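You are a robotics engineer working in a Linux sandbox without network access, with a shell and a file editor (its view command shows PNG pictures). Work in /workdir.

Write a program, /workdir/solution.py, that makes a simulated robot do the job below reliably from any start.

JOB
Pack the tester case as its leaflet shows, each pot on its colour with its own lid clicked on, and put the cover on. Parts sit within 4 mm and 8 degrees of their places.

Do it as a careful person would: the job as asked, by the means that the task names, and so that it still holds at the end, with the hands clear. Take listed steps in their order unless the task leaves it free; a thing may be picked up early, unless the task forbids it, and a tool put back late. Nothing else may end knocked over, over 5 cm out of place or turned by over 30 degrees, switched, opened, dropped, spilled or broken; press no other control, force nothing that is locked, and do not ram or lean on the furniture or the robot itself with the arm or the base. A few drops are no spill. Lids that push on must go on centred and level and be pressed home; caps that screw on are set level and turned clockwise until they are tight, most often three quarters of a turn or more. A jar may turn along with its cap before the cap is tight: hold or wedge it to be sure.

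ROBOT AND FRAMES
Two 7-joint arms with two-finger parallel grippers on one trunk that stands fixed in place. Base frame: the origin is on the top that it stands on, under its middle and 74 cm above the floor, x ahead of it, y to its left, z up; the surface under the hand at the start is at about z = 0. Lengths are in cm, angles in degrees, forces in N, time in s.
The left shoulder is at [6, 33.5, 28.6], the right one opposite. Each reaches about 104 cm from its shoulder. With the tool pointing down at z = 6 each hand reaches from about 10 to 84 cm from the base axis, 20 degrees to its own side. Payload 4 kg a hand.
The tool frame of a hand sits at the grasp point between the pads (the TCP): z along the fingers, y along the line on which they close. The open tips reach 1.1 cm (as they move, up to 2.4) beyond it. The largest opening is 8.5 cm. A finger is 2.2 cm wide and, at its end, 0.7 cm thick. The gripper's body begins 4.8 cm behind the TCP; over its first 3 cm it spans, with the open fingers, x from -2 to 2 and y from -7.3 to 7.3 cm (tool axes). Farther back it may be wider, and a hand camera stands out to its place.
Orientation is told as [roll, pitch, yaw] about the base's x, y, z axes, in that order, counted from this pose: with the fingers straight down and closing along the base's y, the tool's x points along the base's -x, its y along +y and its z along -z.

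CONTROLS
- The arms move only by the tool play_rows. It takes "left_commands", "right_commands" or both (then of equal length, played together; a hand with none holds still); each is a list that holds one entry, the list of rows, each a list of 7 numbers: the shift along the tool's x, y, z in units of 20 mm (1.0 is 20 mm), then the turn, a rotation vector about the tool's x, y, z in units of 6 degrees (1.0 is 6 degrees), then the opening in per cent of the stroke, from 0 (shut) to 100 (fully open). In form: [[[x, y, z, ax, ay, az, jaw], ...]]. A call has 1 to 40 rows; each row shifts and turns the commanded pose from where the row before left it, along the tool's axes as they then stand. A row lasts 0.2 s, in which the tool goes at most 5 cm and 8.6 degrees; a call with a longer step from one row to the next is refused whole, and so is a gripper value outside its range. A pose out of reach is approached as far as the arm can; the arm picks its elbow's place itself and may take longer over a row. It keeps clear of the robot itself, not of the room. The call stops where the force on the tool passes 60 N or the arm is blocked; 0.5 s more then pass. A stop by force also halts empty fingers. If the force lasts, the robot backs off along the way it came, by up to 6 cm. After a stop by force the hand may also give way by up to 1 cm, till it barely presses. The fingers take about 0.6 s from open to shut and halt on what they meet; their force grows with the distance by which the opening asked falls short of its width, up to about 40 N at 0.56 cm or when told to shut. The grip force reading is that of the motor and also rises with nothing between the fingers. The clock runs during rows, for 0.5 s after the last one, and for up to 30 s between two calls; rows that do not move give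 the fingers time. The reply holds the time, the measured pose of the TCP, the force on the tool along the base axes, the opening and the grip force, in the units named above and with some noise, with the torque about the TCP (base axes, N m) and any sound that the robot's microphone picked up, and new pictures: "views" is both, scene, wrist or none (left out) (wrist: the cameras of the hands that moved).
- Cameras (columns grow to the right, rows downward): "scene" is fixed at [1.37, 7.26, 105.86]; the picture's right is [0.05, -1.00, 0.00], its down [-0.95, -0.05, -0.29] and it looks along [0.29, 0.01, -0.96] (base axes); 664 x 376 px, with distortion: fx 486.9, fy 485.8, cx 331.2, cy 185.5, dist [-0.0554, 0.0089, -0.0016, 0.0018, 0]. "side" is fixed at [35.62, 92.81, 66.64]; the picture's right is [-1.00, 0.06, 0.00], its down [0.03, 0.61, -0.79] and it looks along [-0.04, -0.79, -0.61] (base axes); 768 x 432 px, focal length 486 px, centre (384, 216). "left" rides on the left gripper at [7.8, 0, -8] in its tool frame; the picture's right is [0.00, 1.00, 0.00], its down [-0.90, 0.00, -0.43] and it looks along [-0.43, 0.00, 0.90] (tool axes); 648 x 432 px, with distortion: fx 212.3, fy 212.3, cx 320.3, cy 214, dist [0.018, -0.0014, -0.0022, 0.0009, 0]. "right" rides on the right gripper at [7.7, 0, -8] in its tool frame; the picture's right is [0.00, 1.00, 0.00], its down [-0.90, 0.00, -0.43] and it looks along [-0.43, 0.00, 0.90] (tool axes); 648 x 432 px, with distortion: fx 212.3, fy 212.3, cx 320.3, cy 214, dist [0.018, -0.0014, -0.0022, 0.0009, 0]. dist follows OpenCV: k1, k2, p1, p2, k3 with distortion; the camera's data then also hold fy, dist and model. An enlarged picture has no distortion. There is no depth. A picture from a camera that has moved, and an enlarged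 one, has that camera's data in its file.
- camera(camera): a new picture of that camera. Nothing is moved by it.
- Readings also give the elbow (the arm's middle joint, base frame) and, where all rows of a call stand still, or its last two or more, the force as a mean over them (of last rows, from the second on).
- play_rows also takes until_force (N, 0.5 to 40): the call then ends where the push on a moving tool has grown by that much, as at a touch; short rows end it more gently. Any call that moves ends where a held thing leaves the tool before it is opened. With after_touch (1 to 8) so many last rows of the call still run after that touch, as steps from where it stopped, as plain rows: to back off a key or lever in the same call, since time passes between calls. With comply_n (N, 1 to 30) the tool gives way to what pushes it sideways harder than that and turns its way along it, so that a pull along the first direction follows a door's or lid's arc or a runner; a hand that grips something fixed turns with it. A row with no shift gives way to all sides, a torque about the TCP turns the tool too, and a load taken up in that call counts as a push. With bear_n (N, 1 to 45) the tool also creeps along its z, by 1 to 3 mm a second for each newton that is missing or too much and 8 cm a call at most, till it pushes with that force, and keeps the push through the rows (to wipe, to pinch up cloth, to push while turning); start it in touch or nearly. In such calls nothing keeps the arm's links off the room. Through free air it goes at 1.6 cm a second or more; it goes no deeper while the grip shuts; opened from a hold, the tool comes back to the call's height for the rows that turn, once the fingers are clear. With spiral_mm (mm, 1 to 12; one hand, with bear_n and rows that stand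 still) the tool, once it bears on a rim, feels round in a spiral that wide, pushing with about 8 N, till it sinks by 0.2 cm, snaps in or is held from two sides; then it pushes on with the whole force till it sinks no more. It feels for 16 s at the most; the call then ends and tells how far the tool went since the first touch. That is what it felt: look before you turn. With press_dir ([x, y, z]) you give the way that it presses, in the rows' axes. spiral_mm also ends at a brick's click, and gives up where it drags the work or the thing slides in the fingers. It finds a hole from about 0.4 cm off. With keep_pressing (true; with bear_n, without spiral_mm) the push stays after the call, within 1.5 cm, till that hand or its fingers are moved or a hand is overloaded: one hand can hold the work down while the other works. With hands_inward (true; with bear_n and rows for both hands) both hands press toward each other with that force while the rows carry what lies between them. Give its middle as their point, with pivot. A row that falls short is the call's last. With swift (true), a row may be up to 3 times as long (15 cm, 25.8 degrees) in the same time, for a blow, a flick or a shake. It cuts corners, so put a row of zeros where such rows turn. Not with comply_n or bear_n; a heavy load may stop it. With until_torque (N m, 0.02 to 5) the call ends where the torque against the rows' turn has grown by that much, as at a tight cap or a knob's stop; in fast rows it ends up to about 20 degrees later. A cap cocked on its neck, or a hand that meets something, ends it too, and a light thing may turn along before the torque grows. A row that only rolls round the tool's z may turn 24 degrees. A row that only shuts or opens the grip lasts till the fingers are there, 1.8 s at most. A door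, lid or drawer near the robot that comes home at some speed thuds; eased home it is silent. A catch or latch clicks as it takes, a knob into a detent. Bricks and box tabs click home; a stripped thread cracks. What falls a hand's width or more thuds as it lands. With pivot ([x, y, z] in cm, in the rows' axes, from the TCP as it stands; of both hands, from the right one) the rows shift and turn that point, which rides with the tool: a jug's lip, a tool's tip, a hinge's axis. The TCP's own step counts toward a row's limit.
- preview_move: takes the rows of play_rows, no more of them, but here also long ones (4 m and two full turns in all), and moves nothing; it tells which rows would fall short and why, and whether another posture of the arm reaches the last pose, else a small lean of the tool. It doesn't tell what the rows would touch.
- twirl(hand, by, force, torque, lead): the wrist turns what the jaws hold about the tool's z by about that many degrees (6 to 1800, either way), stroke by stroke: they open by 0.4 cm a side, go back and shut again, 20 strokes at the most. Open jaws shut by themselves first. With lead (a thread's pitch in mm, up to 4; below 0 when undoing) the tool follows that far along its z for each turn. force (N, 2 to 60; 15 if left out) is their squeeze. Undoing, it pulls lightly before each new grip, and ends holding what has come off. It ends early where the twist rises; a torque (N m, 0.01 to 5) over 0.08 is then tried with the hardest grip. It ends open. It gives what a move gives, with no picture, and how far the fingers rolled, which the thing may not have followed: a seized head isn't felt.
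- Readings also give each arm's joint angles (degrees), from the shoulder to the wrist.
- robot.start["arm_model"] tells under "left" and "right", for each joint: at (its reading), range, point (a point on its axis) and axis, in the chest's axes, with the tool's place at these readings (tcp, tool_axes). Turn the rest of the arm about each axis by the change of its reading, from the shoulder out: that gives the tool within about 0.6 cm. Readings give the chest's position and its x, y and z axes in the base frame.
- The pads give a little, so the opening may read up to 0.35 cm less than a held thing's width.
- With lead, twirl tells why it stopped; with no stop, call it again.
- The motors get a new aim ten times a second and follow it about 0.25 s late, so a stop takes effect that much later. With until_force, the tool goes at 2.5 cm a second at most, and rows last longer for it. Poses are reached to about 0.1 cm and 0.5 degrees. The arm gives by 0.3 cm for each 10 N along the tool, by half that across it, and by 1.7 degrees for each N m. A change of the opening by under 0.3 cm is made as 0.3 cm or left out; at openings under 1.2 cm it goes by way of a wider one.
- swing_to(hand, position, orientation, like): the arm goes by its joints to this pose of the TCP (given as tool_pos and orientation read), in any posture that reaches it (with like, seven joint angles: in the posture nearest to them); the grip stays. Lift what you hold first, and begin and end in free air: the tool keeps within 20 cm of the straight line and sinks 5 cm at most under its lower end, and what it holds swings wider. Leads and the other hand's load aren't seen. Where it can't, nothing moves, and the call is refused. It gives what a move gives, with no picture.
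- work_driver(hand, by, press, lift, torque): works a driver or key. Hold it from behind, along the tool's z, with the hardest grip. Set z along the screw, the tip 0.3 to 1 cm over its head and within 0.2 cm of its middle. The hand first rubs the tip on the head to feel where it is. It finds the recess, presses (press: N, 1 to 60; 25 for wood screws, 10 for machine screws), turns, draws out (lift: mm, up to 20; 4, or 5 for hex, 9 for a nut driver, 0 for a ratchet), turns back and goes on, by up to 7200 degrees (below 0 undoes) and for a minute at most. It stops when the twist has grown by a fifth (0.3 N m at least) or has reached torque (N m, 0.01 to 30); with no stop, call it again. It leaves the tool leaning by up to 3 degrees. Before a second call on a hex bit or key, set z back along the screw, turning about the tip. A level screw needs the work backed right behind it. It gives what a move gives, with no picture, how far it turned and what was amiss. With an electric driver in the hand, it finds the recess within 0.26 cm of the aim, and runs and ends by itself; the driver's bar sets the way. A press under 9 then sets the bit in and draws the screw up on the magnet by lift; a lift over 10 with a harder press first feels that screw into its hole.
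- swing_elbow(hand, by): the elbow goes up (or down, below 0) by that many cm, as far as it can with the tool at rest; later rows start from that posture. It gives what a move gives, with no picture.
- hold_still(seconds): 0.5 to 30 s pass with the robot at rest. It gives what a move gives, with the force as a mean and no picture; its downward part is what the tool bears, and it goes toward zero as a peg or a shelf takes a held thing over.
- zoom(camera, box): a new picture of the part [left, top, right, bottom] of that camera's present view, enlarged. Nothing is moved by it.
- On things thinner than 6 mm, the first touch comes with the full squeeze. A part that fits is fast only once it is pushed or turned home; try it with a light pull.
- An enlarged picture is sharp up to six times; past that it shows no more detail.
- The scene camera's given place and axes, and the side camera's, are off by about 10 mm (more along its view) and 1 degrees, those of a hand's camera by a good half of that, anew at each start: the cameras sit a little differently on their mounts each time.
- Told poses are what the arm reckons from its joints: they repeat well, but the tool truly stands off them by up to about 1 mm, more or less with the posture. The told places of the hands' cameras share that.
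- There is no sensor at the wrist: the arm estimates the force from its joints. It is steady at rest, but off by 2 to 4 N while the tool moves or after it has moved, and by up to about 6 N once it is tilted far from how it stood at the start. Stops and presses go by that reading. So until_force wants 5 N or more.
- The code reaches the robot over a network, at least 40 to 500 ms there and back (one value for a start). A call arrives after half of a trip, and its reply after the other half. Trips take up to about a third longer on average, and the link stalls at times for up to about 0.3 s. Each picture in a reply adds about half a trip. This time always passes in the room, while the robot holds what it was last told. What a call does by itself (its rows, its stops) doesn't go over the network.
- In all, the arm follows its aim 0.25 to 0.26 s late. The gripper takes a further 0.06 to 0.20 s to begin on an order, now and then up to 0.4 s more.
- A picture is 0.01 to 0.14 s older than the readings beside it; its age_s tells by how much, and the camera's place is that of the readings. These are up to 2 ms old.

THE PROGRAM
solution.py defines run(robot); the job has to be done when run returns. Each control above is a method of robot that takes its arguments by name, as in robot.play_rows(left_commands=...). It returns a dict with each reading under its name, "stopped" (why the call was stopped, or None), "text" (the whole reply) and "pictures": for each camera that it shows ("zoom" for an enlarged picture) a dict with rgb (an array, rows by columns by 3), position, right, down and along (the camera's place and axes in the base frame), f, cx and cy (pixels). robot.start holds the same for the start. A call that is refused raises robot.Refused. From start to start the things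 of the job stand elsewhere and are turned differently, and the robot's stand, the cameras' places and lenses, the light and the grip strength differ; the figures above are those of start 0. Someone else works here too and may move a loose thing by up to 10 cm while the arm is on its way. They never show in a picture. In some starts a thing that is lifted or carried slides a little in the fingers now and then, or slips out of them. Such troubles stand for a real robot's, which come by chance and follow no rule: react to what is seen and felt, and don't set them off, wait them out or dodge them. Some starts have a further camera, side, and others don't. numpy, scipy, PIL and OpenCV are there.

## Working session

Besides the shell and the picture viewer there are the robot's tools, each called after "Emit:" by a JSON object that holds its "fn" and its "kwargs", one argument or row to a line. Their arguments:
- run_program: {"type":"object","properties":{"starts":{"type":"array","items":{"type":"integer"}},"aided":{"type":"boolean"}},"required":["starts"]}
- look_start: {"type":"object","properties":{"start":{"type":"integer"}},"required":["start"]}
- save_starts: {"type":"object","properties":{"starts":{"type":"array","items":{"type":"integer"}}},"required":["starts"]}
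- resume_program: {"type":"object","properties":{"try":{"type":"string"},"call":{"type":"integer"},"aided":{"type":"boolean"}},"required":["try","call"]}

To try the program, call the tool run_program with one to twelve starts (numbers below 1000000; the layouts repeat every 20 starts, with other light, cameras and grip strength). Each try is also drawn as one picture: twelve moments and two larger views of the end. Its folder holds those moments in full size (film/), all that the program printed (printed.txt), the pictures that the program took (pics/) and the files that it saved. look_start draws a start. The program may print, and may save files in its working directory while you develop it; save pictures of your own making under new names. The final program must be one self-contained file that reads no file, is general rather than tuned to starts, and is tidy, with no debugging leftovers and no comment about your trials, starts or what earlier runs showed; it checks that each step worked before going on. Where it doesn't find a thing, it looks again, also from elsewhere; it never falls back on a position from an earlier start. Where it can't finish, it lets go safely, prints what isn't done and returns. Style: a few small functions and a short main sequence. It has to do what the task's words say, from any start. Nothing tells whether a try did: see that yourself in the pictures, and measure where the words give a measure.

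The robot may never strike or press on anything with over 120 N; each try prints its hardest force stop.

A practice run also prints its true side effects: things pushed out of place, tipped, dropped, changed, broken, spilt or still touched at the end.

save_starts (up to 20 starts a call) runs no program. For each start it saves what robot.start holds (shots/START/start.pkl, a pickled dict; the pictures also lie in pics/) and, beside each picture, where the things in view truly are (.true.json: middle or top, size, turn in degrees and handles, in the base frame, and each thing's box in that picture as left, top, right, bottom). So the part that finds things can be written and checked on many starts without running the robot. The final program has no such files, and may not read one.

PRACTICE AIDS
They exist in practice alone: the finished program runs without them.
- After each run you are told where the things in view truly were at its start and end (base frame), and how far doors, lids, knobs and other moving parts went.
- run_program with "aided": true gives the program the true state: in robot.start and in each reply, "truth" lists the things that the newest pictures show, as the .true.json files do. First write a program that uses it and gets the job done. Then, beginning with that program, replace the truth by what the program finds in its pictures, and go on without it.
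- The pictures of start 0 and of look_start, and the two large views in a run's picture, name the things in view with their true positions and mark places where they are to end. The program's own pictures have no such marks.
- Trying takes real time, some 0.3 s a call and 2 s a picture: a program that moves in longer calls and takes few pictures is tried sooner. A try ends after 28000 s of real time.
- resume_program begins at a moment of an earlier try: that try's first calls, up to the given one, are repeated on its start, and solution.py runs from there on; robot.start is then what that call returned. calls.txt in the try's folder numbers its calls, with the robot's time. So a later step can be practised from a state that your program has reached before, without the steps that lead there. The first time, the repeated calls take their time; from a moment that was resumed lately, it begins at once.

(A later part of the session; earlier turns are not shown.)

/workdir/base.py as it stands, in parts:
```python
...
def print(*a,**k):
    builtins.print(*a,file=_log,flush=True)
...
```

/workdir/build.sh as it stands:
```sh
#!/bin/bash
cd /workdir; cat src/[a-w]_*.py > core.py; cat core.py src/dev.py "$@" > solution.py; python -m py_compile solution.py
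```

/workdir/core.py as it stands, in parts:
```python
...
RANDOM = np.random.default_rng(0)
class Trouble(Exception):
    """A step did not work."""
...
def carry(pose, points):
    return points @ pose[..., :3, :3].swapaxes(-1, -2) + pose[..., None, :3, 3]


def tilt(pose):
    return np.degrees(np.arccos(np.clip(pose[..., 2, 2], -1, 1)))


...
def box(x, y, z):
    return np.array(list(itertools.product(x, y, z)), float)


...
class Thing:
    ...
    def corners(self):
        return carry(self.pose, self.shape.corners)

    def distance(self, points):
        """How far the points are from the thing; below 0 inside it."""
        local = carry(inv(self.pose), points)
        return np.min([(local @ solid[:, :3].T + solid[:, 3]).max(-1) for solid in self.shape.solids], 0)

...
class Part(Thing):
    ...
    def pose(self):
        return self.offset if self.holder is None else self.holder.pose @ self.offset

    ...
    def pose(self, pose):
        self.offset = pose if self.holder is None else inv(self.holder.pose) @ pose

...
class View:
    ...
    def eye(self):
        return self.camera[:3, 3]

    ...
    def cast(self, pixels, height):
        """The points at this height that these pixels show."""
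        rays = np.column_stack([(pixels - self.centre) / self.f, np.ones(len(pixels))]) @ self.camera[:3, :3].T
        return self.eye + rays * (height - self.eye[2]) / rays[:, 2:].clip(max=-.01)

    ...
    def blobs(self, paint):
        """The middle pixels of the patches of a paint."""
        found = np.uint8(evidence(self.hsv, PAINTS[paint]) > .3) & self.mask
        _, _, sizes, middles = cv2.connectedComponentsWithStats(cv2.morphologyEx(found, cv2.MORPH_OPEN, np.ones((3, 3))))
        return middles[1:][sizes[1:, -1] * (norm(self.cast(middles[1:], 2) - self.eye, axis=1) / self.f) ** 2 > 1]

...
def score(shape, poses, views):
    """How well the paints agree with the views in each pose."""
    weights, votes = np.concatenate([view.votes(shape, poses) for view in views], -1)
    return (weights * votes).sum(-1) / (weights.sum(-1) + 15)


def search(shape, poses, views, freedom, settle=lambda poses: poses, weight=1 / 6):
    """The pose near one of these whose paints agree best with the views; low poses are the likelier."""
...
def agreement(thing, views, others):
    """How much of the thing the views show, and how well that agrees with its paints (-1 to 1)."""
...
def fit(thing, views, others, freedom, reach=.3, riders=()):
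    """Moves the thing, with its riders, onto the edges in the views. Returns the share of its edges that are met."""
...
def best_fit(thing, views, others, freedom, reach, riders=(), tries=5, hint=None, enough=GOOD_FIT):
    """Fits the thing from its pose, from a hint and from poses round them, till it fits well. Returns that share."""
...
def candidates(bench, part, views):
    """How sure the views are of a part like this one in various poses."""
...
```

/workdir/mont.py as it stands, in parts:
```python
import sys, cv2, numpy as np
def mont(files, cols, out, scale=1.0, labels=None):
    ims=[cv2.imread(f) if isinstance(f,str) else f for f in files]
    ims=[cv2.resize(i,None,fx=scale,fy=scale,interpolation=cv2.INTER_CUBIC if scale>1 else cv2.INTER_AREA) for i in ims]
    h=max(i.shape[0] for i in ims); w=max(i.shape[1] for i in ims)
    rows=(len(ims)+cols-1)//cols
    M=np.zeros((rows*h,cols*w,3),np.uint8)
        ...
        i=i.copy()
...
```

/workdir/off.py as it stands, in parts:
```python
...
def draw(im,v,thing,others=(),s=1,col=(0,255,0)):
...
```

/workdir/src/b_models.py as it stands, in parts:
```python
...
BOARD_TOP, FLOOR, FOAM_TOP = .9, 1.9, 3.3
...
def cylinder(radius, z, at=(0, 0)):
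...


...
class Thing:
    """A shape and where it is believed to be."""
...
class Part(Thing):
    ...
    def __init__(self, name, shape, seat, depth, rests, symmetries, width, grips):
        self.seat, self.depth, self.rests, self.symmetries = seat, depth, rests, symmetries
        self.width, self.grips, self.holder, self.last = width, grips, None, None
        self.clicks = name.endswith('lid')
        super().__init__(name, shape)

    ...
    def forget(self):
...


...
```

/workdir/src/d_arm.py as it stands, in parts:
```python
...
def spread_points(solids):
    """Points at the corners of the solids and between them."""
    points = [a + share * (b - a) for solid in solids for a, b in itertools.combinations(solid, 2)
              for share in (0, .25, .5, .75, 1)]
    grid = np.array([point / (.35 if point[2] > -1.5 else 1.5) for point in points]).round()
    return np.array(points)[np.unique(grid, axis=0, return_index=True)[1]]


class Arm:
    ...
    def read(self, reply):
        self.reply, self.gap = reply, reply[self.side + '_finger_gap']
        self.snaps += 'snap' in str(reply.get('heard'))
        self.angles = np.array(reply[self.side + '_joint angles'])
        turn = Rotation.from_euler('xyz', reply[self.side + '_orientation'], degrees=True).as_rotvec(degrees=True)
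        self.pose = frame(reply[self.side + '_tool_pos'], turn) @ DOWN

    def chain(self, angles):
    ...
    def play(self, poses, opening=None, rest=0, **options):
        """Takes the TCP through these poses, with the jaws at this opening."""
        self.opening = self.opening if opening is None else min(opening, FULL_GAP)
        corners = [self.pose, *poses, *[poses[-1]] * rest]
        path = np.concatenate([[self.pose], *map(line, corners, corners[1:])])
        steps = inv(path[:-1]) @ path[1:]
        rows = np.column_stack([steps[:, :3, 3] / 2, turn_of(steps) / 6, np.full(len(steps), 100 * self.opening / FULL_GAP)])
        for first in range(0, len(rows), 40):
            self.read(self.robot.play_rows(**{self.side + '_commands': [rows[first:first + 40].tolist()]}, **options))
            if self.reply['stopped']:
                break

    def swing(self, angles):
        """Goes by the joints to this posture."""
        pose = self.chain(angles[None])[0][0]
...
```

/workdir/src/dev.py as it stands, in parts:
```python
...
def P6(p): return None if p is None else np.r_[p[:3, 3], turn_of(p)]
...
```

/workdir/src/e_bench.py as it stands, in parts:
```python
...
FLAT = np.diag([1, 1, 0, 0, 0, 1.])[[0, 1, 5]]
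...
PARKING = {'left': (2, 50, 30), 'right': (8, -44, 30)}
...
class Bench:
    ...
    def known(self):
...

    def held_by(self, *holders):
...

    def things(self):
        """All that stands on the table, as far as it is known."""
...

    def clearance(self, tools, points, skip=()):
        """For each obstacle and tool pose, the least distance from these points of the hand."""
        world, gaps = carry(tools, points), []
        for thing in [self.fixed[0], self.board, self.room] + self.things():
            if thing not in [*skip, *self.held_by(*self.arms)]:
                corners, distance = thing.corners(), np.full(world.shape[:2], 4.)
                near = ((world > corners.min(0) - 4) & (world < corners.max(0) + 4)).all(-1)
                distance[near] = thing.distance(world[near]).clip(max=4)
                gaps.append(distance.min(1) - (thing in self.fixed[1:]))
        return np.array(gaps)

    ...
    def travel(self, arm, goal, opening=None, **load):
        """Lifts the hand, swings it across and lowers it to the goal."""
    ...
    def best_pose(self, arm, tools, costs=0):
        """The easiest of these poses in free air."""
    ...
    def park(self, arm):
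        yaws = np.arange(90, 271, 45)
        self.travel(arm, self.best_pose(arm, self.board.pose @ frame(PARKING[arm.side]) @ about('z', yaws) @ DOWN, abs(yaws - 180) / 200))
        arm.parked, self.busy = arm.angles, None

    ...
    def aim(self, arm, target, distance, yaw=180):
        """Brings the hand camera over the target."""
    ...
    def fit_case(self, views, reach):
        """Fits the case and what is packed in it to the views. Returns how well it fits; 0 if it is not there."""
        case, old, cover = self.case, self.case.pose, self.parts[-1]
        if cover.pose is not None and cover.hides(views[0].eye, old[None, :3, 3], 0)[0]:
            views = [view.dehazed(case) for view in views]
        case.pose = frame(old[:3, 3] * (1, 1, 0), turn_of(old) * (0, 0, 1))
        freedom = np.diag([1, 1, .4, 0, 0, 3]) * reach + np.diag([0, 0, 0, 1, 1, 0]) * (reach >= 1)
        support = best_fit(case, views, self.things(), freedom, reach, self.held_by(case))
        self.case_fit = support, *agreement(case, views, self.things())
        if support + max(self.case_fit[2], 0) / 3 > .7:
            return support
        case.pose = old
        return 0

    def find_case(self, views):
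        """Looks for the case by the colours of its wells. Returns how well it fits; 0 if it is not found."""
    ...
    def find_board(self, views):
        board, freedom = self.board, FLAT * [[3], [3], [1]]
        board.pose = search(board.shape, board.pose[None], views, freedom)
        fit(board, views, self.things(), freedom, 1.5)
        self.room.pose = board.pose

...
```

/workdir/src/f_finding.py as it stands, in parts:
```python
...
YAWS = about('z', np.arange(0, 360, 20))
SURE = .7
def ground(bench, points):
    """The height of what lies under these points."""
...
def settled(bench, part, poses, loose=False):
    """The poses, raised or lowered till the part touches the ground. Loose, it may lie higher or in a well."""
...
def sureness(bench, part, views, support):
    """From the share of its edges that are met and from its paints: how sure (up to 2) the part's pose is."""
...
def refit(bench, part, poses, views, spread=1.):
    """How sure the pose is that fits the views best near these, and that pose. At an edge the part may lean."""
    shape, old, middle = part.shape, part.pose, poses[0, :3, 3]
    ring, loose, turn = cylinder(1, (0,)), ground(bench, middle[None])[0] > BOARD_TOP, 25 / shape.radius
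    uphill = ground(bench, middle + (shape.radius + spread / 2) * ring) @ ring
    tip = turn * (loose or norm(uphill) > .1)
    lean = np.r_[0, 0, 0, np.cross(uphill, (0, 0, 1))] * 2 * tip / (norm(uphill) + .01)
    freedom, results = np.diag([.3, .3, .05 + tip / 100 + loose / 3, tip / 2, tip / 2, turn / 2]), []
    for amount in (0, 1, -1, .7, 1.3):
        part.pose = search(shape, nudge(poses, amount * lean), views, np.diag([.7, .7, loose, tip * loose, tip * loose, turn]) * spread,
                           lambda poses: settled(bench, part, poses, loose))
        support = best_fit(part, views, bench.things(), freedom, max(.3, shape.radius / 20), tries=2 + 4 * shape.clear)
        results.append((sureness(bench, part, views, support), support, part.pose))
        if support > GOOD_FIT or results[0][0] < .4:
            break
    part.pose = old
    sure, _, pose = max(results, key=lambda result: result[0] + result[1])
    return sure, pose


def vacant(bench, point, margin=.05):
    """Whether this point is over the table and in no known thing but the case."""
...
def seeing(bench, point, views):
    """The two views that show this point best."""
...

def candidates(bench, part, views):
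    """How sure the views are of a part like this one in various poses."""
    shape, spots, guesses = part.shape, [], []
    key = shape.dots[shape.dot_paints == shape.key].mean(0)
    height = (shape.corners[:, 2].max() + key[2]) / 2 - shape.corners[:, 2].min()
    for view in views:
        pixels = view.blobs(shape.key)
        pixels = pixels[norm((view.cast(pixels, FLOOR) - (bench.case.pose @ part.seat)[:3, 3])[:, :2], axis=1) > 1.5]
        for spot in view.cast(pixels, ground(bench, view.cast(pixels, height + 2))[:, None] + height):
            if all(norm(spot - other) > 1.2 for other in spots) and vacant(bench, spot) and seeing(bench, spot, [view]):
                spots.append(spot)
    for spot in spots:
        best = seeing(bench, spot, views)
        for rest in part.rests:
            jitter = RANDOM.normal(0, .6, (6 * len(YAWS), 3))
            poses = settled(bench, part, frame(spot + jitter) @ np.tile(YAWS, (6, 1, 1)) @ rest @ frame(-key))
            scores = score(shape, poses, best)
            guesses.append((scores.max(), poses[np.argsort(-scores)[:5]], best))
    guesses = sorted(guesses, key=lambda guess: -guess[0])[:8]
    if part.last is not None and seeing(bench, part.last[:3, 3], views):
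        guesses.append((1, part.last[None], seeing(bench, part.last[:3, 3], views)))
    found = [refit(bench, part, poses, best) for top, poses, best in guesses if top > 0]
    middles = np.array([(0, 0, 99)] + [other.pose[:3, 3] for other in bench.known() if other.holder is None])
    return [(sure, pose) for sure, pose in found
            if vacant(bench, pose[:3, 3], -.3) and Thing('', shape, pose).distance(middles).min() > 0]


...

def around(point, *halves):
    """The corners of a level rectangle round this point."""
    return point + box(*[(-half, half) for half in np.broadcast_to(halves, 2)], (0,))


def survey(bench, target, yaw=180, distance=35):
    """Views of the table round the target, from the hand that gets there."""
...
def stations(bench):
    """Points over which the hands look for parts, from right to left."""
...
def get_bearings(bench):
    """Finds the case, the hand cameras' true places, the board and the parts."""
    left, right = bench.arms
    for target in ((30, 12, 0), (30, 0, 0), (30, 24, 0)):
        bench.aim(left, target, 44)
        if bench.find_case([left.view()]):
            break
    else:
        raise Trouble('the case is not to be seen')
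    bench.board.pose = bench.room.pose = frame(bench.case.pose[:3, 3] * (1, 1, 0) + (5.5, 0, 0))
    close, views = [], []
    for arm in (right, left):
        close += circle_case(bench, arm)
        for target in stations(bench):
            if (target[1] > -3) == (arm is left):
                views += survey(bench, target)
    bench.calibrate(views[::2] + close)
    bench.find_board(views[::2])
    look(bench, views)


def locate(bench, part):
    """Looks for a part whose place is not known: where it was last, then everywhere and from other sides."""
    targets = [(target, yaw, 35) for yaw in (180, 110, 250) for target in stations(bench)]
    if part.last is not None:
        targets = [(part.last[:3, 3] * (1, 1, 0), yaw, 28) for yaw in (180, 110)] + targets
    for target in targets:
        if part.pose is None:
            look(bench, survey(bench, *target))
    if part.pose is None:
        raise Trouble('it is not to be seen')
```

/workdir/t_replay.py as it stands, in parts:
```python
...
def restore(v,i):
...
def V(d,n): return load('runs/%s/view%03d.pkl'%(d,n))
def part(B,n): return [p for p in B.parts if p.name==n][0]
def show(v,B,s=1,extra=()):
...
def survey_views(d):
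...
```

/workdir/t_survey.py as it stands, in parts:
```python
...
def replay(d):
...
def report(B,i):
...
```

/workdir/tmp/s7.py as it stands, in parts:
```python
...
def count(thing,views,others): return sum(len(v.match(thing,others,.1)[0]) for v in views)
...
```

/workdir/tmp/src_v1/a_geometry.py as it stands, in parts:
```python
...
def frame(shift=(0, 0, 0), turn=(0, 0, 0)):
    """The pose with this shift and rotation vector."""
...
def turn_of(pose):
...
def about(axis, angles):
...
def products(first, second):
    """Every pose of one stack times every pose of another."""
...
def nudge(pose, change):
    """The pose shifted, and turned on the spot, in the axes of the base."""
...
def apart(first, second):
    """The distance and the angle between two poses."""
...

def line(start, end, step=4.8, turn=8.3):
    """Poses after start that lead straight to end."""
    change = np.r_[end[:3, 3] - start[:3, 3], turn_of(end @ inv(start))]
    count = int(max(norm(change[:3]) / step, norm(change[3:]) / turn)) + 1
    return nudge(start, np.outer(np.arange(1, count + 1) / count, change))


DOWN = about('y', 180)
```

```bash
cd /workdir && cat t_survey.py fake.py; cat > tmp/s8.py <<'E'
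import sys; sys.path.insert(0,'/workdir')
from t_replay import *
d=sys.argv[1]
vs,nxt=survey_views(d); B=restore(nxt,20)
M={}
for k in range(21,140,3):
    try: x=V(d,k); M[x.side]=x.arm.mount
    except Exception: break
ims=[]
for v in vs[1::2]:
    v.arm.mount=M[v.side]
    im=show(v,B); draw(im,v,B.board,[B.board],1,(255,0,255)); ims.append(im)
while len(ims)%2: ims.append(ims[0]*0)
cv2.imwrite('tmp/a.png',np.vstack([np.hstack(ims[k:k+2]) for k in range(0,len(ims),2)]))
E
python tmp/s8.py 013_start20
```

```text
# replays the start-up of recorded runs: calibration, board, look
from t_replay import *
from t_find import tname
import core
def startviews(d,B):
    vs=[]
    for f in sorted(glob.glob('runs/%s/view*.pkl'%d)):
        r=pickle.load(open(f,'rb'))
        if r['tag']!='start': break
        v=load(f); v.arm=B.arms[v.side=='right']; vs.append(v)
    return vs
def replay(d):
    i=int(d.split('start')[1]); F=Fake(i%20); B=F.B=Bench(F); vs=startviews(d,B)[2:]
    t=time.time(); assert B.find_case(vs[:1]); B.board.pose=B.room.pose=frame(B.case.pose[:3,3]*(1,1,0)+(5.5,0,0))
    pairs=[(a,b) for a,b in zip(vs,vs[1:]) if a.f<213<b.f and norm(a.rec['pose']-b.rec['pose'])<.1]
    views=[v for p in pairs for v in p]; close=[v for v in vs[1:] if v not in views]
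    B.calibrate(views[::2]+close); B.find_board(views[::2]); t1=time.time()-t
    return B,views,i,t1
def report(B,i):
    out=[]
    for t in truth(i%20):
        c=np.array(t['centre']); ps=[p for p in B.known() if p.name==tname(t['name'])]
        if not ps: out.append(f"MISSING {t['name']}"); continue
        p=min(ps,key=lambda p:norm(p.pose[:3,3]-c)); e=norm(p.pose[:3,3]-c); tl=tilt(p.pose); tl=min(tl,180-tl) if 'brush' in p.name else tl
        if e>.25 or abs(tl-t['tilt'])>5 or p.sure<1.1: out.append(f"{p.name} e{e:.2f} tilt {tl:.0f}/{t['tilt']} sure {p.sure:.2f}")
    return out
if __name__=='__main__':
    for d in sys.argv[1:]:
        B,views,i,t1=replay(d); t=time.time(); look(B,views)
        print(d,'t %.0f %.0f'%(t1,time.time()-t),'case',P6(B.case.pose)[[0,1,5]],report(B,i),[p.name for p in B.parts if p.pose is None],flush=True)
# kinematic stand-in for the robot: no pictures
from off import *
class Fake:
    Refused=RuntimeError
    def __init__(s,i):
        s.start=pickle.load(open(f'shots/{i}/start.pkl','rb')); s.r=dict(s.start); s.t=0; s.verbose=False; s.swings=0
    def set(s,arm,q):
        T=arm.chain(q[None])[0][0]
        s.r=dict(s.r,stopped=None); h=arm.side
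        s.r[h+'_joint angles']=q; s.r[h+'_tool_pos']=T[:3,3]; s.r[h+'_orientation']=Rotation.from_matrix((T@DOWN)[:3,:3]).as_euler('xyz',degrees=True)
        if s.verbose: print('   ',h,T[:3,3],s.r[h+'_orientation'],q.round())
        return s.r
    def swing_to(s,hand,position,orientation,like):
        arm=s.B.arms[hand=='right']; s.swings+=1; s.t+=2.5+abs(like-arm.angles).max()/35; return s.set(arm,np.array(like))
    def play_rows(s,left_commands=None,right_commands=None,**k):
        arm=s.B.arms[left_commands is None]; q=arm.angles[None]; T=arm.pose
        for r in (left_commands or right_commands)[0]:
            T=T@frame(np.array(r[:3])*2,np.array(r[3:6])*6); q=arm.solve(T[None],q,3)[0]; s.t+=.2
        s.t+=.7
        return s.set(arm,q[0])
CASEY={}
```

View /workdir/tmp/a.png

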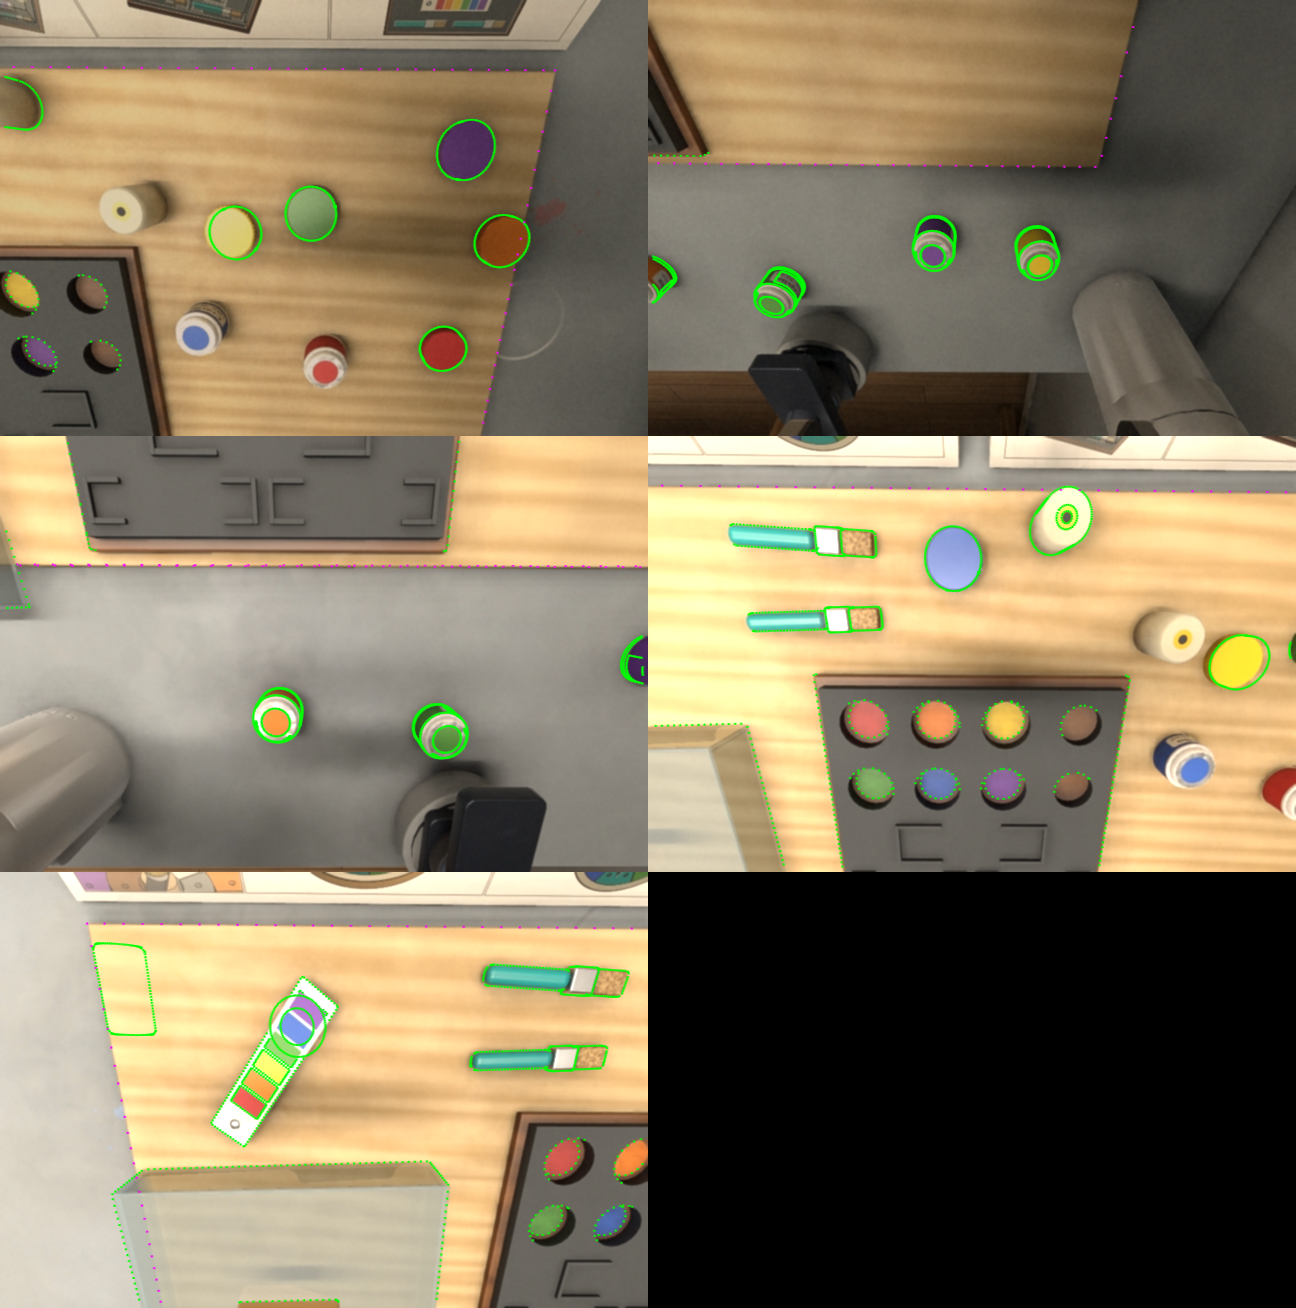

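```bash
cd /workdir && cat > tmp/s9.py <<'E'
import sys; sys.path.insert(0,'/workdir')
from t_survey import *
B,views,i,t1=replay('013_start20')
print([P6(a.mount) for a in B.arms],P6(B.board.pose),P6(B.case.pose))
old=core.refit
def rf(bench,part,poses,views,spread=1.):
    t=time.time(); r=old(bench,part,poses,views,spread); print('   refit',P6(poses[0])[:3],'->',round(r[0],2),P6(r[1]),[v.file[-7:-4] for v in views],round(time.time()-t,1)); return r
core.refit=rf
for n in ('yellow lid','blue pot','roller'):
    print(n); candidates(B,part(B,n),views)
E
python tmp/s9.py
```

```text
[array([ 0.18,  0.37,  1.95, -0.27,  0.6 , -0.26]), array([ 0.1 ,  0.24,  1.07, -0.29,  0.33, -0.23])] [37.25 15.26  0.    0.    0.    0.07] [31.77 15.23  0.    0.    0.    0.03]
yellow lid
   refit [42.81 -5.29  1.5 ] -> 0.7 [  42.75   -4.98    1.52   -0.     -0.   -168.59] ['008', '018'] 0.6
   refit [42.64 -4.85  1.5 ] -> 0.73 [  42.68   -5.05    1.48   -0.     -0.   -174.4 ] ['008', '018'] 0.6
   refit [43.33 -4.71  1.5 ] -> 0.85 [43.08 -4.82  1.66  0.    0.   48.26] ['008', '018'] 0.5
   refit [ 12.85 -23.37   0.6 ] -> 0.74 [  12.75  -23.36    0.6    -0.     -0.   -137.85] ['010', '009'] 0.6
   refit [ 13.14 -23.27   0.6 ] -> 0.76 [  12.73  -23.4     0.61   -0.     -0.   -135.4 ] ['010', '009'] 0.6
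blue pot
   refit [49.7 16.6  2.9] -> 1.22 [49.65 16.56  2.88  0.    0.   84.24] ['018', '017'] 1.0
   refit [49.03 16.29  2.9 ] -> 1.24 [ 49.64  16.56   2.88   0.     0.   122.73] ['018', '017'] 1.0
   refit [49.47 17.37  2.9 ] -> 1.22 [49.65 16.57  2.9   0.    0.   11.59] ['018', '017'] 1.0
   refit [47.42 43.82  2.9 ] -> 0.88 [47.69 43.98  2.91  0.    0.   81.88] ['020', '019'] 0.8
   refit [49.62 16.22  2.7 ] -> 0.8 [ 49.28  16.33   2.69  97.42  45.59 -97.42] ['018', '017'] 1.0
   refit [47.49 44.15  2.9 ] -> 0.89 [ 47.69  43.98   2.91   0.     0.   120.63] ['020', '019'] 0.7
   refit [35.33 -1.69  2.9 ] -> 1.19 [35.64 -1.68  2.95  0.    0.   -7.84] ['008', '018'] 0.2
   refit [49.42 17.05  2.7 ] -> 0.84 [ 49.68  16.89   2.68 -65.67  71.52  65.67] ['018', '017'] 1.0
roller
   refit [51.54  9.94  3.4 ] -> 1.26 [ 51.53   9.94   3.28   0.72  -0.04 116.9 ] ['018', '017'] 0.1
   refit [32.68 43.59  2.4 ] -> 0.54 [ 32.15  43.28   2.4  -64.08  72.46  64.08] ['020', '019'] 0.7
   refit [32.56 39.41  2.4 ] -> 0.4 [ 32.63  39.43   2.42 -26.55  87.13  26.55] ['020', '018'] 0.1
   refit [25.77 36.72  2.4 ] -> 0.46 [ 26.51  36.48   2.36  17.25  88.79 -17.25] ['019', '015'] 0.7
   refit [55.97 19.29  1.5 ] -> 1.12 [ 56.28  19.61   1.59 -58.96  79.79  83.84] ['018', '017'] 0.6
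   refit [36.08 43.73  2.4 ] -> 0.57 [ 33.37  43.38   2.43 -66.87  70.8   66.87] ['020', '019'] 0.7
   refit [33.67 34.68  2.4 ] -> 0.46 [  33.61   37.19    2.4   105.57   36.04 -105.57] ['020', '018'] 0.7
   refit [31.13 34.58  2.4 ] -> 0.43 [ 32.79  37.27   2.39 -31.2   86.02  31.2 ] ['020', '018'] 0.8
```

```bash
cd /workdir && cp -r src tmp/src_v2
python - <<'E'
import re
def sub(f,a,b,n=1):
    s=open(f).read(); assert s.count(a)>=1,(f,a); open(f,'w').write(s.replace(a,b) if n==0 else s.replace(a,b,n))
# geometry
sub('src/a_geometry.py','''def line(start, end, step=4.8, turn=8.3):
    """Poses after start that lead straight to end."""
    change = np.r_[end[:3, 3] - start[:3, 3], turn_of(end @ inv(start))]
''','''def between(start, end):
    """The change that nudges one pose into another."""
    return np.r_[end[:3, 3] - start[:3, 3], turn_of(end @ inv(start))]


def line(start, end, step=4.8, turn=8.3):
    """Poses after start that lead straight to end."""
    change = between(start, end)
''')
# arm
sub('src/d_arm.py','''        self.pose = frame(reply[self.side + '_tool_pos'], turn) @ DOWN
''','''        self.pose = self.aim = frame(reply[self.side + '_tool_pos'], turn) @ DOWN
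''')
sub('src/d_arm.py','''        """Takes the TCP through these poses, with the jaws at this opening."""
''','''        """Takes the TCP through these poses, with the jaws at this opening. Rows count from the commanded pose, aim."""
''')
sub('src/d_arm.py','''        corners = [self.pose, *poses, *[poses[-1]] * rest]
        path = np.concatenate([[self.pose], *map(line, corners, corners[1:])])
''','''        corners = [self.aim, *poses, *[poses[-1]] * rest]
        path = np.concatenate([[self.aim], *map(line, corners, corners[1:])])
''')
sub('src/d_arm.py','''            if self.reply['stopped']:
                break
''','''            if self.reply['stopped']:
                return
        if np.less(apart(path[-1], self.pose), (.25, 1.2)).all() and 'bear_n' not in options:
            self.aim = nudge(path[-1], between(path[-1], self.pose) / 3)
''')
sub('src/d_arm.py','(.35 if point[2] > -1.5 else 1.5)','(.35 if point[2] > -1.5 else .8 if point[2] > -5 else 1.5)')
# bench
sub('src/e_bench.py',"gaps.append(distance.min(1) - (thing in self.fixed[1:]))","gaps.append(distance.min(1) - (thing in self.fixed[1:]) - .3 * thing.shape.clear)")
sub('src/e_bench.py','''        yaws = np.arange(90, 271, 45)
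        self.travel(arm, self.best_pose(arm, self.board.pose @ frame(PARKING[arm.side]) @ about('z', yaws) @ DOWN, abs(yaws - 180) / 200))
''','''        shifts = box((0, 6), (0, 6, 12), (0, 8))
        tools = products(frame(PARKING[arm.side] + shifts), about('z', np.arange(90, 271, 45))) @ DOWN
        self.travel(arm, self.best_pose(arm, self.board.pose @ tools, np.dot((.15, .005), apart(tools[2], tools))))
''')
sub('src/e_bench.py','''        board, freedom = self.board, FLAT * [[3], [3], [1]]
        board.pose = search(board.shape, board.pose[None], views, freedom)
        fit(board, views, self.things(), freedom, 1.5)
''','''        board, freedom = self.board, FLAT * [[2], [2], [.7]]
        hint = search(board.shape, board.pose[None], views, freedom)
        best_fit(board, views, self.things(), freedom, 1.5, hint=hint, enough=.6)
''')
sub('src/e_bench.py','''        self.case_fit = support, *agreement(case, views, self.things())
        if support + max(self.case_fit[2], 0) / 3 > .7:
''','''        self.case_fit = support, *agreement(case, views, self.things())  # DEBUG
        if support + max(agreement(case, views, self.things())[1], 0) / 3 > .7:
''')
E
cat > tmp/s9.py <<'E'
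import sys; sys.path.insert(0,'/workdir')
from t_survey import *
old=core.best_fit
def bf(t,*a,**k):
    r=old(t,*a,**k)
    if t.name=='board': print('board support',round(r,2))
    return r
core.best_fit=bf
for d in sys.argv[1:]:
    B,views,i,t1=replay(d); print(d,P6(B.board.pose)-P6(B.case.pose),t1)
E
./build.sh; python tmp/s9.py 013_start2{0,1} & python tmp/s9.py 013_start2{2,5}; wait
```

```text
board support 0.61
013_start20 [6.67 0.03 0.   0.   0.   0.02] 1.9492113590240479
board support 0.83
013_start21 [ 5.48  0.06  0.    0.    0.   -0.04] 1.954373836517334
board support 0.85
013_start22 [5.44 0.08 0.   0.   0.   0.01] 1.9479317665100098
board support 0.89
013_start25 [ 5.47  0.06  0.    0.    0.   -0.01] 2.1577553749084473
```

```bash
cd /workdir && sed -i 's/best_fit(board, views, self.things(), freedom, 1.5, hint=hint, enough=.6)/best_fit(board, views, self.things(), freedom, .7, tries=8, hint=hint)/' src/e_bench.py && ./build.sh; python tmp/s9.py 013_start2{0,1} 012_start{0,3} & python tmp/s9.py 013_start2{2,5} 012_start{7,19}; wait
```

```text
board support 0.85
013_start22 [5.44 0.08 0.   0.   0.   0.01] 2.1136012077331543
board support 0.88
013_start25 [ 5.46  0.06  0.    0.    0.   -0.01] 1.8674571514129639
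board support 0.85
012_start7 [5.49 0.04 0.   0.   0.   0.01] 1.6840355396270752
board support 0.58
012_start19 [6.68 0.05 0.   0.   0.   0.01] 2.575340986251831
board support 0.61
013_start20 [6.67 0.03 0.   0.   0.   0.02] 2.6259708404541016
board support 0.83
013_start21 [ 5.49  0.05  0.    0.    0.   -0.04] 1.6860291957855225
board support 0.76
012_start0 [ 5.44 -0.8   0.    0.    0.    0.  ] 2.2983219623565674
board support 0.78
012_start3 [ 5.49  0.07  0.    0.    0.   -0.06] 2.484687089920044
```

```bash
cd /workdir && cat > tmp/s9.py <<'E'
import sys; sys.path.insert(0,'/workdir')
from t_survey import *
old=core.fit
def bf(t,views,*a,**k):
    p=P6(t.pose); r=old(t,views,*a,**k)
    if t.name=='board': print('   board',p[[0,1,5]],'->',P6(t.pose)[[0,1,5]],round(r,2),np.round(agreement(t,views,a[0]),2))
    return r
core.fit=bf
for d in sys.argv[1:]:
    B,views,i,t1=replay(d); print(d,P6(B.board.pose)-P6(B.case.pose),P6(B.case.pose))
E
python tmp/s9.py 013_start20 012_start{0,19}
```

```text
   board [38.69 15.76  0.  ] -> [38.44 15.26  0.03] 0.61 [321.52   0.21]
   board [38.44 15.26  0.03] -> [38.44 15.26  0.05] 0.61 [321.52   0.21]
   board [36.65 14.7   0.71] -> [36.79 14.97  0.87] 0.31 [333.72   0.37]
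   board [34.77 12.52  1.76] -> [34.89 12.51  1.65] 0.15 [354.89  -0.03]
   board [38.69 15.76  0.  ] -> [38.44 15.26  0.03] 0.61 [321.52   0.21]
   board [39.73 13.09 -0.2 ] -> [39.76 13.22 -0.2 ] 0.2 [299.61  -0.04]
   board [39.14 22.79 -0.12] -> [39.02 22.81  0.11] 0.4 [299.43   0.06]
   board [38.44 15.26  0.05] -> [38.44 15.26  0.05] 0.61 [321.52   0.21]
013_start20 [6.67 0.03 0.   0.   0.   0.02] [31.77 15.23  0.    0.    0.    0.03]
   board [38.11 16.13  0.  ] -> [38.36 16.18  0.05] 0.45 [312.44   0.26]
   board [38.36 16.18  0.05] -> [38.36 16.19  0.05] 0.45 [312.44   0.26]
   board [37.03 15.13 -0.59] -> [37.13 15.41  0.09] 0.89 [318.22   0.38]
012_start0 [ 5.43  0.07  0.    0.    0.   -0.01] [31.7  15.34  0.    0.    0.    0.1 ]
   board [38.2  15.76  0.  ] -> [38.38 15.47  0.05] 0.58 [335.18   0.16]
   board [38.38 15.47  0.05] -> [38.38 15.47  0.05] 0.58 [335.18   0.16]
   board [36.79 15.19  0.04] -> [36.81 15.45 -0.03] 0.4 [341.06   0.31]
   board [41.74 15.92  1.71] -> [41.73 15.75  1.63] 0.31 [281.23  -0.27]
   board [38.2  15.76  0.  ] -> [38.38 15.47  0.05] 0.58 [335.18   0.16]
   board [36.78 17.75 -0.8 ] -> [36.86 17.7  -0.71] 0.34 [333.04   0.19]
   board [44.62 15.86 -1.24] -> [44.65 15.48 -1.28] 0.26 [246.12  -0.24]
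   board [38.38 15.47  0.05] -> [38.38 15.47  0.05] 0.58 [335.18   0.16]
012_start19 [6.67 0.05 0.   0.   0.   0.01] [31.71 15.42  0.    0.    0.    0.04]
```

```bash
cd /workdir && python - <<'E'
def sub(f,a,b,n=1):
    s=open(f).read(); assert s.count(a)>=1,(f,a); open(f,'w').write(s.replace(a,b) if n==0 else s.replace(a,b,n))
sub('src/e_bench.py','''        board, freedom = self.board, FLAT * [[2], [2], [.7]]
        hint = search(board.shape, board.pose[None], views, freedom)
        best_fit(board, views, self.things(), freedom, .7, tries=8, hint=hint)
''','''        """Takes the board to lie under the case, and fits it to the views if there are any."""
        board, freedom = self.board, FLAT * [[2], [2], [.7]]
        board.pose = frame(self.case.pose[:3, 3] * (1, 1, 0) + (5.5, 0, 0))
        if views:
            hint = search(board.shape, board.pose[None], views, freedom)
            best_fit(board, views, self.things(), freedom, .8, tries=12, hint=hint, enough=.75)
''')
sub('src/f_finding.py','''    bench.board.pose = bench.room.pose = frame(bench.case.pose[:3, 3] * (1, 1, 0) + (5.5, 0, 0))
''','''    bench.find_board([])
''')
# refit
sub('src/f_finding.py','''    ring, loose, turn = cylinder(1, (0,)), ground(bench, middle[None])[0] > BOARD_TOP, 25 / shape.radius
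    uphill = ground(bench, middle + (shape.radius + spread / 2) * ring) @ ring
    tip = turn * (loose or norm(uphill) > .1)
''','''    rim = (carry(poses[0], shape.corners)[:, None] + cylinder(spread / 2, (0,))).reshape(-1, 3)
    heights, loose, turn = ground(bench, rim), ground(bench, middle[None])[0] > BOARD_TOP, 25 / shape.radius
    uphill = (heights - heights.min()) @ (rim - middle) * (1, 1, 0)
    tip = turn * (loose or uphill.any())
''')
sub('src/f_finding.py','''        results.append((sureness(bench, part, views, support), support, part.pose))
''','''        results.append((sureness(bench, part, views, support), support, settled(bench, part, part.pose[None], True)[0]))
''')
s=open('src/f_finding.py').read()
a=s.index('def candidates'); b=s.index('def around')
s=s[:a]+'''def has_room(bench, part, pose):
    """Whether the part could lie in this pose without cutting into another loose part."""
    body, others = Thing('', part.shape, pose), [other for other in bench.held_by(None) if other.pose is not None]
    return vacant(bench, pose[:3, 3], -.3) and all(body.distance(carry(other.pose, other.shape.dots)).min() > -.5 for other in others)


def candidates(bench, part, views):
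    """Poses in which the views show a part like this one, and how sure each is."""
    shape, spots, guesses = part.shape, [], []
    key = shape.dots[shape.dot_paints == shape.key].mean(0)
    height = (shape.corners[:, 2].max() + key[2]) / 2 - shape.corners[:, 2].min()
    for view in views:
        pixels = view.blobs(shape.key)
        pixels = pixels[norm((view.cast(pixels, FLOOR) - (bench.case.pose @ part.seat)[:3, 3])[:, :2], axis=1) > 1.5]
        for spot in view.cast(pixels, ground(bench, view.cast(pixels, height + 2))[:, None] + height):
            if all(norm(spot - other) > 1.2 for other in spots) and vacant(bench, spot) and seeing(bench, spot, [view]):
                spots.append(spot)
    for rest, spot in itertools.product(part.rests, spots):
        best, jitter = seeing(bench, spot, views), RANDOM.normal(0, .6, (6 * len(YAWS), 3))
        poses = settled(bench, part, frame(spot + jitter) @ np.tile(YAWS, (6, 1, 1)) @ rest @ frame(-key))
        scores = score(shape, poses, best)
        guesses.append((scores.max() + .2 * np.allclose(rest, np.eye(4)), poses[np.argsort(-scores)[:5]], best))
    guesses = sorted(guesses, key=lambda guess: -guess[0])[:10]
    if part.last is not None and seeing(bench, part.last[:3, 3], views):
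        guesses.append((1, part.last[None], seeing(bench, part.last[:3, 3], views)))
    return [(*refit(bench, part, poses, best), part) for top, poses, best in guesses if top > .1]


def look(bench, views):
    """Brings the belief in line with the views: checks the known things, then seeks the missing parts."""
    shown, agreed = agreement(bench.case, views, bench.things())
    if shown > 50 and agreed < .4:
        bench.find_case(views)
    for part in bench.known():
        shown, agreed = agreement(part, views, bench.things())
        if shown > 20 and part.holder is None:
            sure, pose = refit(bench, part, part.pose[None], seeing(bench, part.pose[:3, 3], views) or views, .3)
            if sure > part.sure - .1:
                part.pose, part.sure = pose, sure
            elif agreed < 0 and sure < SURE:
                part.forget()
    large = [part for part in bench.parts if part.shape.radius > 4]
    for group, extra in ((large, .2), ([part for part in bench.parts if part.clicks], .45), (bench.parts, 0)):
        found = [guess for part in group if part.pose is None for guess in candidates(bench, part, views)]
        for sure, pose, part in sorted(found, key=lambda guess: -guess[0]):
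            if part.pose is None and sure > part.doubt + extra and has_room(bench, part, pose):
                part.pose, part.sure = pose, sure


'''+s[b:]
s=s.replace('''    targets = [(target, yaw, 35) for yaw in (180, 110, 250) for target in stations(bench)]
    if part.last is not None:
        targets = [(part.last[:3, 3] * (1, 1, 0), yaw, 28) for yaw in (180, 110)] + targets
    for target in targets:
        if part.pose is None:
            look(bench, survey(bench, *target))
    if part.pose is None:
        raise Trouble('it is not to be seen')
''','''    for yaw in (180, 110, 250):
        near = [] if part.last is None else [(part.last[:3, 3] * (1, 1, 0), yaw + turn, 28) for turn in (0, -70)]
        for target in near + [(target, yaw, 35) for target in stations(bench)]:
            if part.pose is not None:
                return
            look(bench, survey(bench, *target))
        part.doubt = max(SURE, part.doubt - .15)
    if part.pose is None:
        raise Trouble('it is not to be seen')
''')
open('src/f_finding.py','w').write(s)
sub('src/b_models.py',"        self.clicks = name.endswith('lid')\n","        self.clicks, self.sure, self.doubt = name.endswith('lid'), 0, 1.05\n")
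E
./build.sh; python t_survey.py 013_start2{0,1} 012_start{0,3} & python t_survey.py 013_start2{2,5} 012_start{7,19}; wait
```

```text
013_start22 t 2 83 case [26.65 10.25  0.1 ] ['purple pot e0.76 tilt 0/18 sure 1.08', 'cover e0.39 tilt 1/3 sure 1.36'] []
013_start20 t 2 90 case [31.77 15.23  0.03] ['roller e10.36 tilt 0/0 sure 1.27', 'MISSING yellow lid'] ['yellow lid', 'roller']
013_start25 t 2 77 case [31.71 15.24  0.09] ['brush e0.15 tilt 5/0 sure 1.37'] []
013_start21 t 2 83 case [31.76 15.37  0.01] ['green lid e0.41 tilt 16/18 sure 1.74'] []
012_start7 t 2 88 case [31.69 15.35 -0.04] [] []
012_start0 t 2 92 case [31.7  15.34  0.1 ] [] []
012_start19 t 2 82 case [31.71 15.42  0.04] [] []
012_start3 t 2 86 case [31.61 10.36  0.03] ['green pot e0.32 tilt 1/0 sure 1.19', 'purple pot e30.60 tilt 180/20 sure 1.09', 'orange lid e0.27 tilt 17/24 sure 1.79'] []
```

```bash
cd /workdir && sed -i 's/cylinder(spread \/ 2, (0,))).reshape/cylinder(1.3 * spread, (0,))).reshape/' src/f_finding.py && ./build.sh && cat > tmp/s9.py <<'E'
import sys; sys.path.insert(0,'/workdir')
from t_survey import *
B,views,i,t1=replay(sys.argv[1])
old=core.refit
def rf(bench,part,poses,views,spread=1.):
    t=time.time(); r=old(bench,part,poses,views,spread)
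    if part.name in sys.argv[2:]: print('   ',part.name,P6(poses[0])[:3],'%.0f'%tilt(poses[0]),'->',round(r[0],2),P6(r[1])[:3],'%.0f'%tilt(r[1]),[v.file[-7:-4] for v in views],round(time.time()-t,1))
    return r
core.refit=rf
t=time.time(); look(B,views); print(time.time()-t,report(B,i))
E
python tmp/s9.py 012_start3 "purple pot" > tmp/o1 & python tmp/s9.py 013_start20 "roller" "yellow lid"; wait; cat tmp/o1
```

```text
    yellow lid [42.78 -5.24  1.5 ] 0 -> 0.73 [42.68 -5.05  1.5 ] 0 ['008', '018'] 0.6
    yellow lid [42.7  -5.14  1.5 ] 0 -> 0.76 [42.87 -4.7   1.54] 0 ['008', '018'] 0.6
    yellow lid [43.18 -4.6   1.5 ] 0 -> 0.81 [43.05 -4.93  1.51] 0 ['008', '018'] 0.6
    yellow lid [ 12.75 -23.46   0.6 ] 0 -> 0.69 [ 12.84 -23.32   0.6 ] 0 ['010', '009'] 0.6
    yellow lid [ 13.18 -23.41   0.6 ] 0 -> 0.74 [ 12.75 -23.38   0.6 ] 0 ['010', '009'] 0.6
    yellow lid [ 11.38 -24.13   0.6 ] 0 -> 0.75 [ 12.74 -23.36   0.6 ] 0 ['010', '009'] 0.6
    yellow lid [42.94 -5.09  1.5 ] 0 -> 0.71 [42.7  -4.99  1.51] 0 ['008', '018'] 0.7
    yellow lid [42.43 -4.68  1.5 ] 0 -> 0.71 [42.69 -5.04  1.5 ] 0 ['008', '018'] 0.7
    yellow lid [42.9  -4.53  1.5 ] 0 -> 0.73 [42.68 -5.03  1.5 ] 0 ['008', '018'] 0.6
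    yellow lid [ 12.47 -23.31   0.6 ] 0 -> 0.73 [ 12.75 -23.35   0.6 ] 0 ['010', '009'] 0.6
    yellow lid [ 12.94 -23.23   0.6 ] 0 -> 0.72 [ 12.67 -23.42   0.62] 0 ['010', '009'] 0.6
    yellow lid [ 11.4  -23.93   0.6 ] 0 -> 0.64 [ 12.95 -23.34   0.61] 0 ['010', '009'] 0.6
    roller [51.52  9.91  3.4 ] 0 -> 1.29 [51.54  9.93  3.26] 0 ['018', '017'] 0.1
    roller [  7.86 -30.23   2.5 ] 0 -> 0.0 [  7.76 -30.46   2.5 ] 0 ['010', '009'] 0.1
    roller [57.11  4.79  2.5 ] 0 -> 0.75 [56.41  4.14  2.46] 0 ['018', '008'] 0.6
    roller [56.03 25.01  2.5 ] 0 -> 0.75 [56.38 24.45  2.87] 18 ['018', '020'] 0.6
    roller [44.99  1.8   3.4 ] 0 -> 0.98 [45.03  1.82  3.4 ] 0 ['018', '008'] 0.1
    roller [56.58 18.69  1.5 ] 90 -> 1.13 [56.25 19.6   1.74] 92 ['018', '017'] 0.6
    roller [56.29 20.02  2.5 ] 0 -> 0.75 [57.29 20.31  2.76] 13 ['018', '017'] 0.6
    roller [51.37 48.15  2.4 ] 90 -> 0.62 [51.27 48.69  2.58] 89 ['020', '019'] 0.8
    roller [34.06 34.02  3.4 ] 0 -> 0.12 [32.8  37.6   3.39] 0 ['020', '018'] 0.2
    roller [51.94 11.03  2.4 ] 90 -> 0.74 [52.84  9.33  2.22] 92 ['018', '017'] 0.8
    roller [51.53  9.83  3.4 ] 0 -> 1.3 [51.56  9.9   3.09] 1 ['018', '017'] 0.1
    roller [56.46  5.46  2.5 ] 0 -> 0.87 [56.92  4.83  2.84] 22 ['018', '008'] 0.5
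    roller [  7.82 -29.93   2.5 ] 0 -> 0.0 [  7.3  -31.53   2.5 ] 0 ['010', '009'] 0.1
    roller [56.14 24.85  2.5 ] 0 -> 0.78 [56.14 24.51  2.83] 18 ['018', '020'] 0.5
    roller [45.1  1.9  3.4] 0 -> 1.02 [45.04  1.82  3.4 ] 0 ['018', '008'] 0.1
    roller [56.56 18.57  1.5 ] 90 -> 1.11 [56.26 19.6   1.7 ] 92 ['018', '017'] 0.5
    roller [56.04 20.05  2.5 ] 0 -> 0.72 [58.09 20.13  2.5 ] 8 ['018', '017'] 0.5
    roller [49.48 51.45  2.4 ] 90 -> 0.56 [49.51 51.45  2.36] 90 ['020', '019'] 0.6
    roller [34.24 34.93  2.4 ] 90 -> 0.45 [33.57 36.23  2.39] 90 ['020', '018'] 0.6
    roller [32.06 34.09  3.4 ] 0 -> 0.14 [32.36 37.97  3.37] 0 ['020', '018'] 0.1
89.12844753265381 ['roller e0.33 tilt 1/0 sure 1.30', 'roller e10.35 tilt 1/0 sure 1.30', 'MISSING yellow lid']
    purple pot [ 48.54 -16.87   2.9 ] 0 -> 1.25 [ 48.43 -16.64   2.98] 0 ['008', '007'] 0.8
    purple pot [ 48.58 -16.22   2.9 ] 0 -> 1.25 [ 48.43 -16.64   2.95] 0 ['008', '007'] 0.8
    purple pot [18.04 -8.22  2.  ] 0 -> 1.08 [18.94 -8.27  2.46] 18 ['016', '010'] 1.2
    purple pot [47.7  35.82  2.9 ] 0 -> 0.86 [47.89 36.16  2.92] 0 ['020', '019'] 0.8
    purple pot [48.08 36.27  2.9 ] 0 -> 0.88 [47.85 36.14  2.92] 0 ['020', '019'] 0.8
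    purple pot [18.13 -8.84  2.  ] 0 -> 1.17 [18.94 -8.26  2.47] 19 ['010', '016'] 1.3
    purple pot [ 48.52 -16.51   2.7 ] 90 -> 0.86 [ 48.51 -16.47   2.71] 90 ['008', '007'] 1.1
    purple pot [18.57 -8.56  2.  ] 0 -> 1.03 [18.93 -8.26  2.46] 18 ['010', '016'] 1.3
    purple pot [ 48.2  -16.14   2.7 ] 90 -> 0.85 [ 48.47 -16.46   2.68] 90 ['008', '007'] 1.0
    purple pot [18.59 -7.56  2.  ] 0 -> 1.17 [18.93 -8.26  2.47] 18 ['016', '010'] 1.2
85.27166867256165 ['green pot e0.28 tilt 5/0 sure 1.23', 'orange lid e0.25 tilt 17/24 sure 1.81']
```

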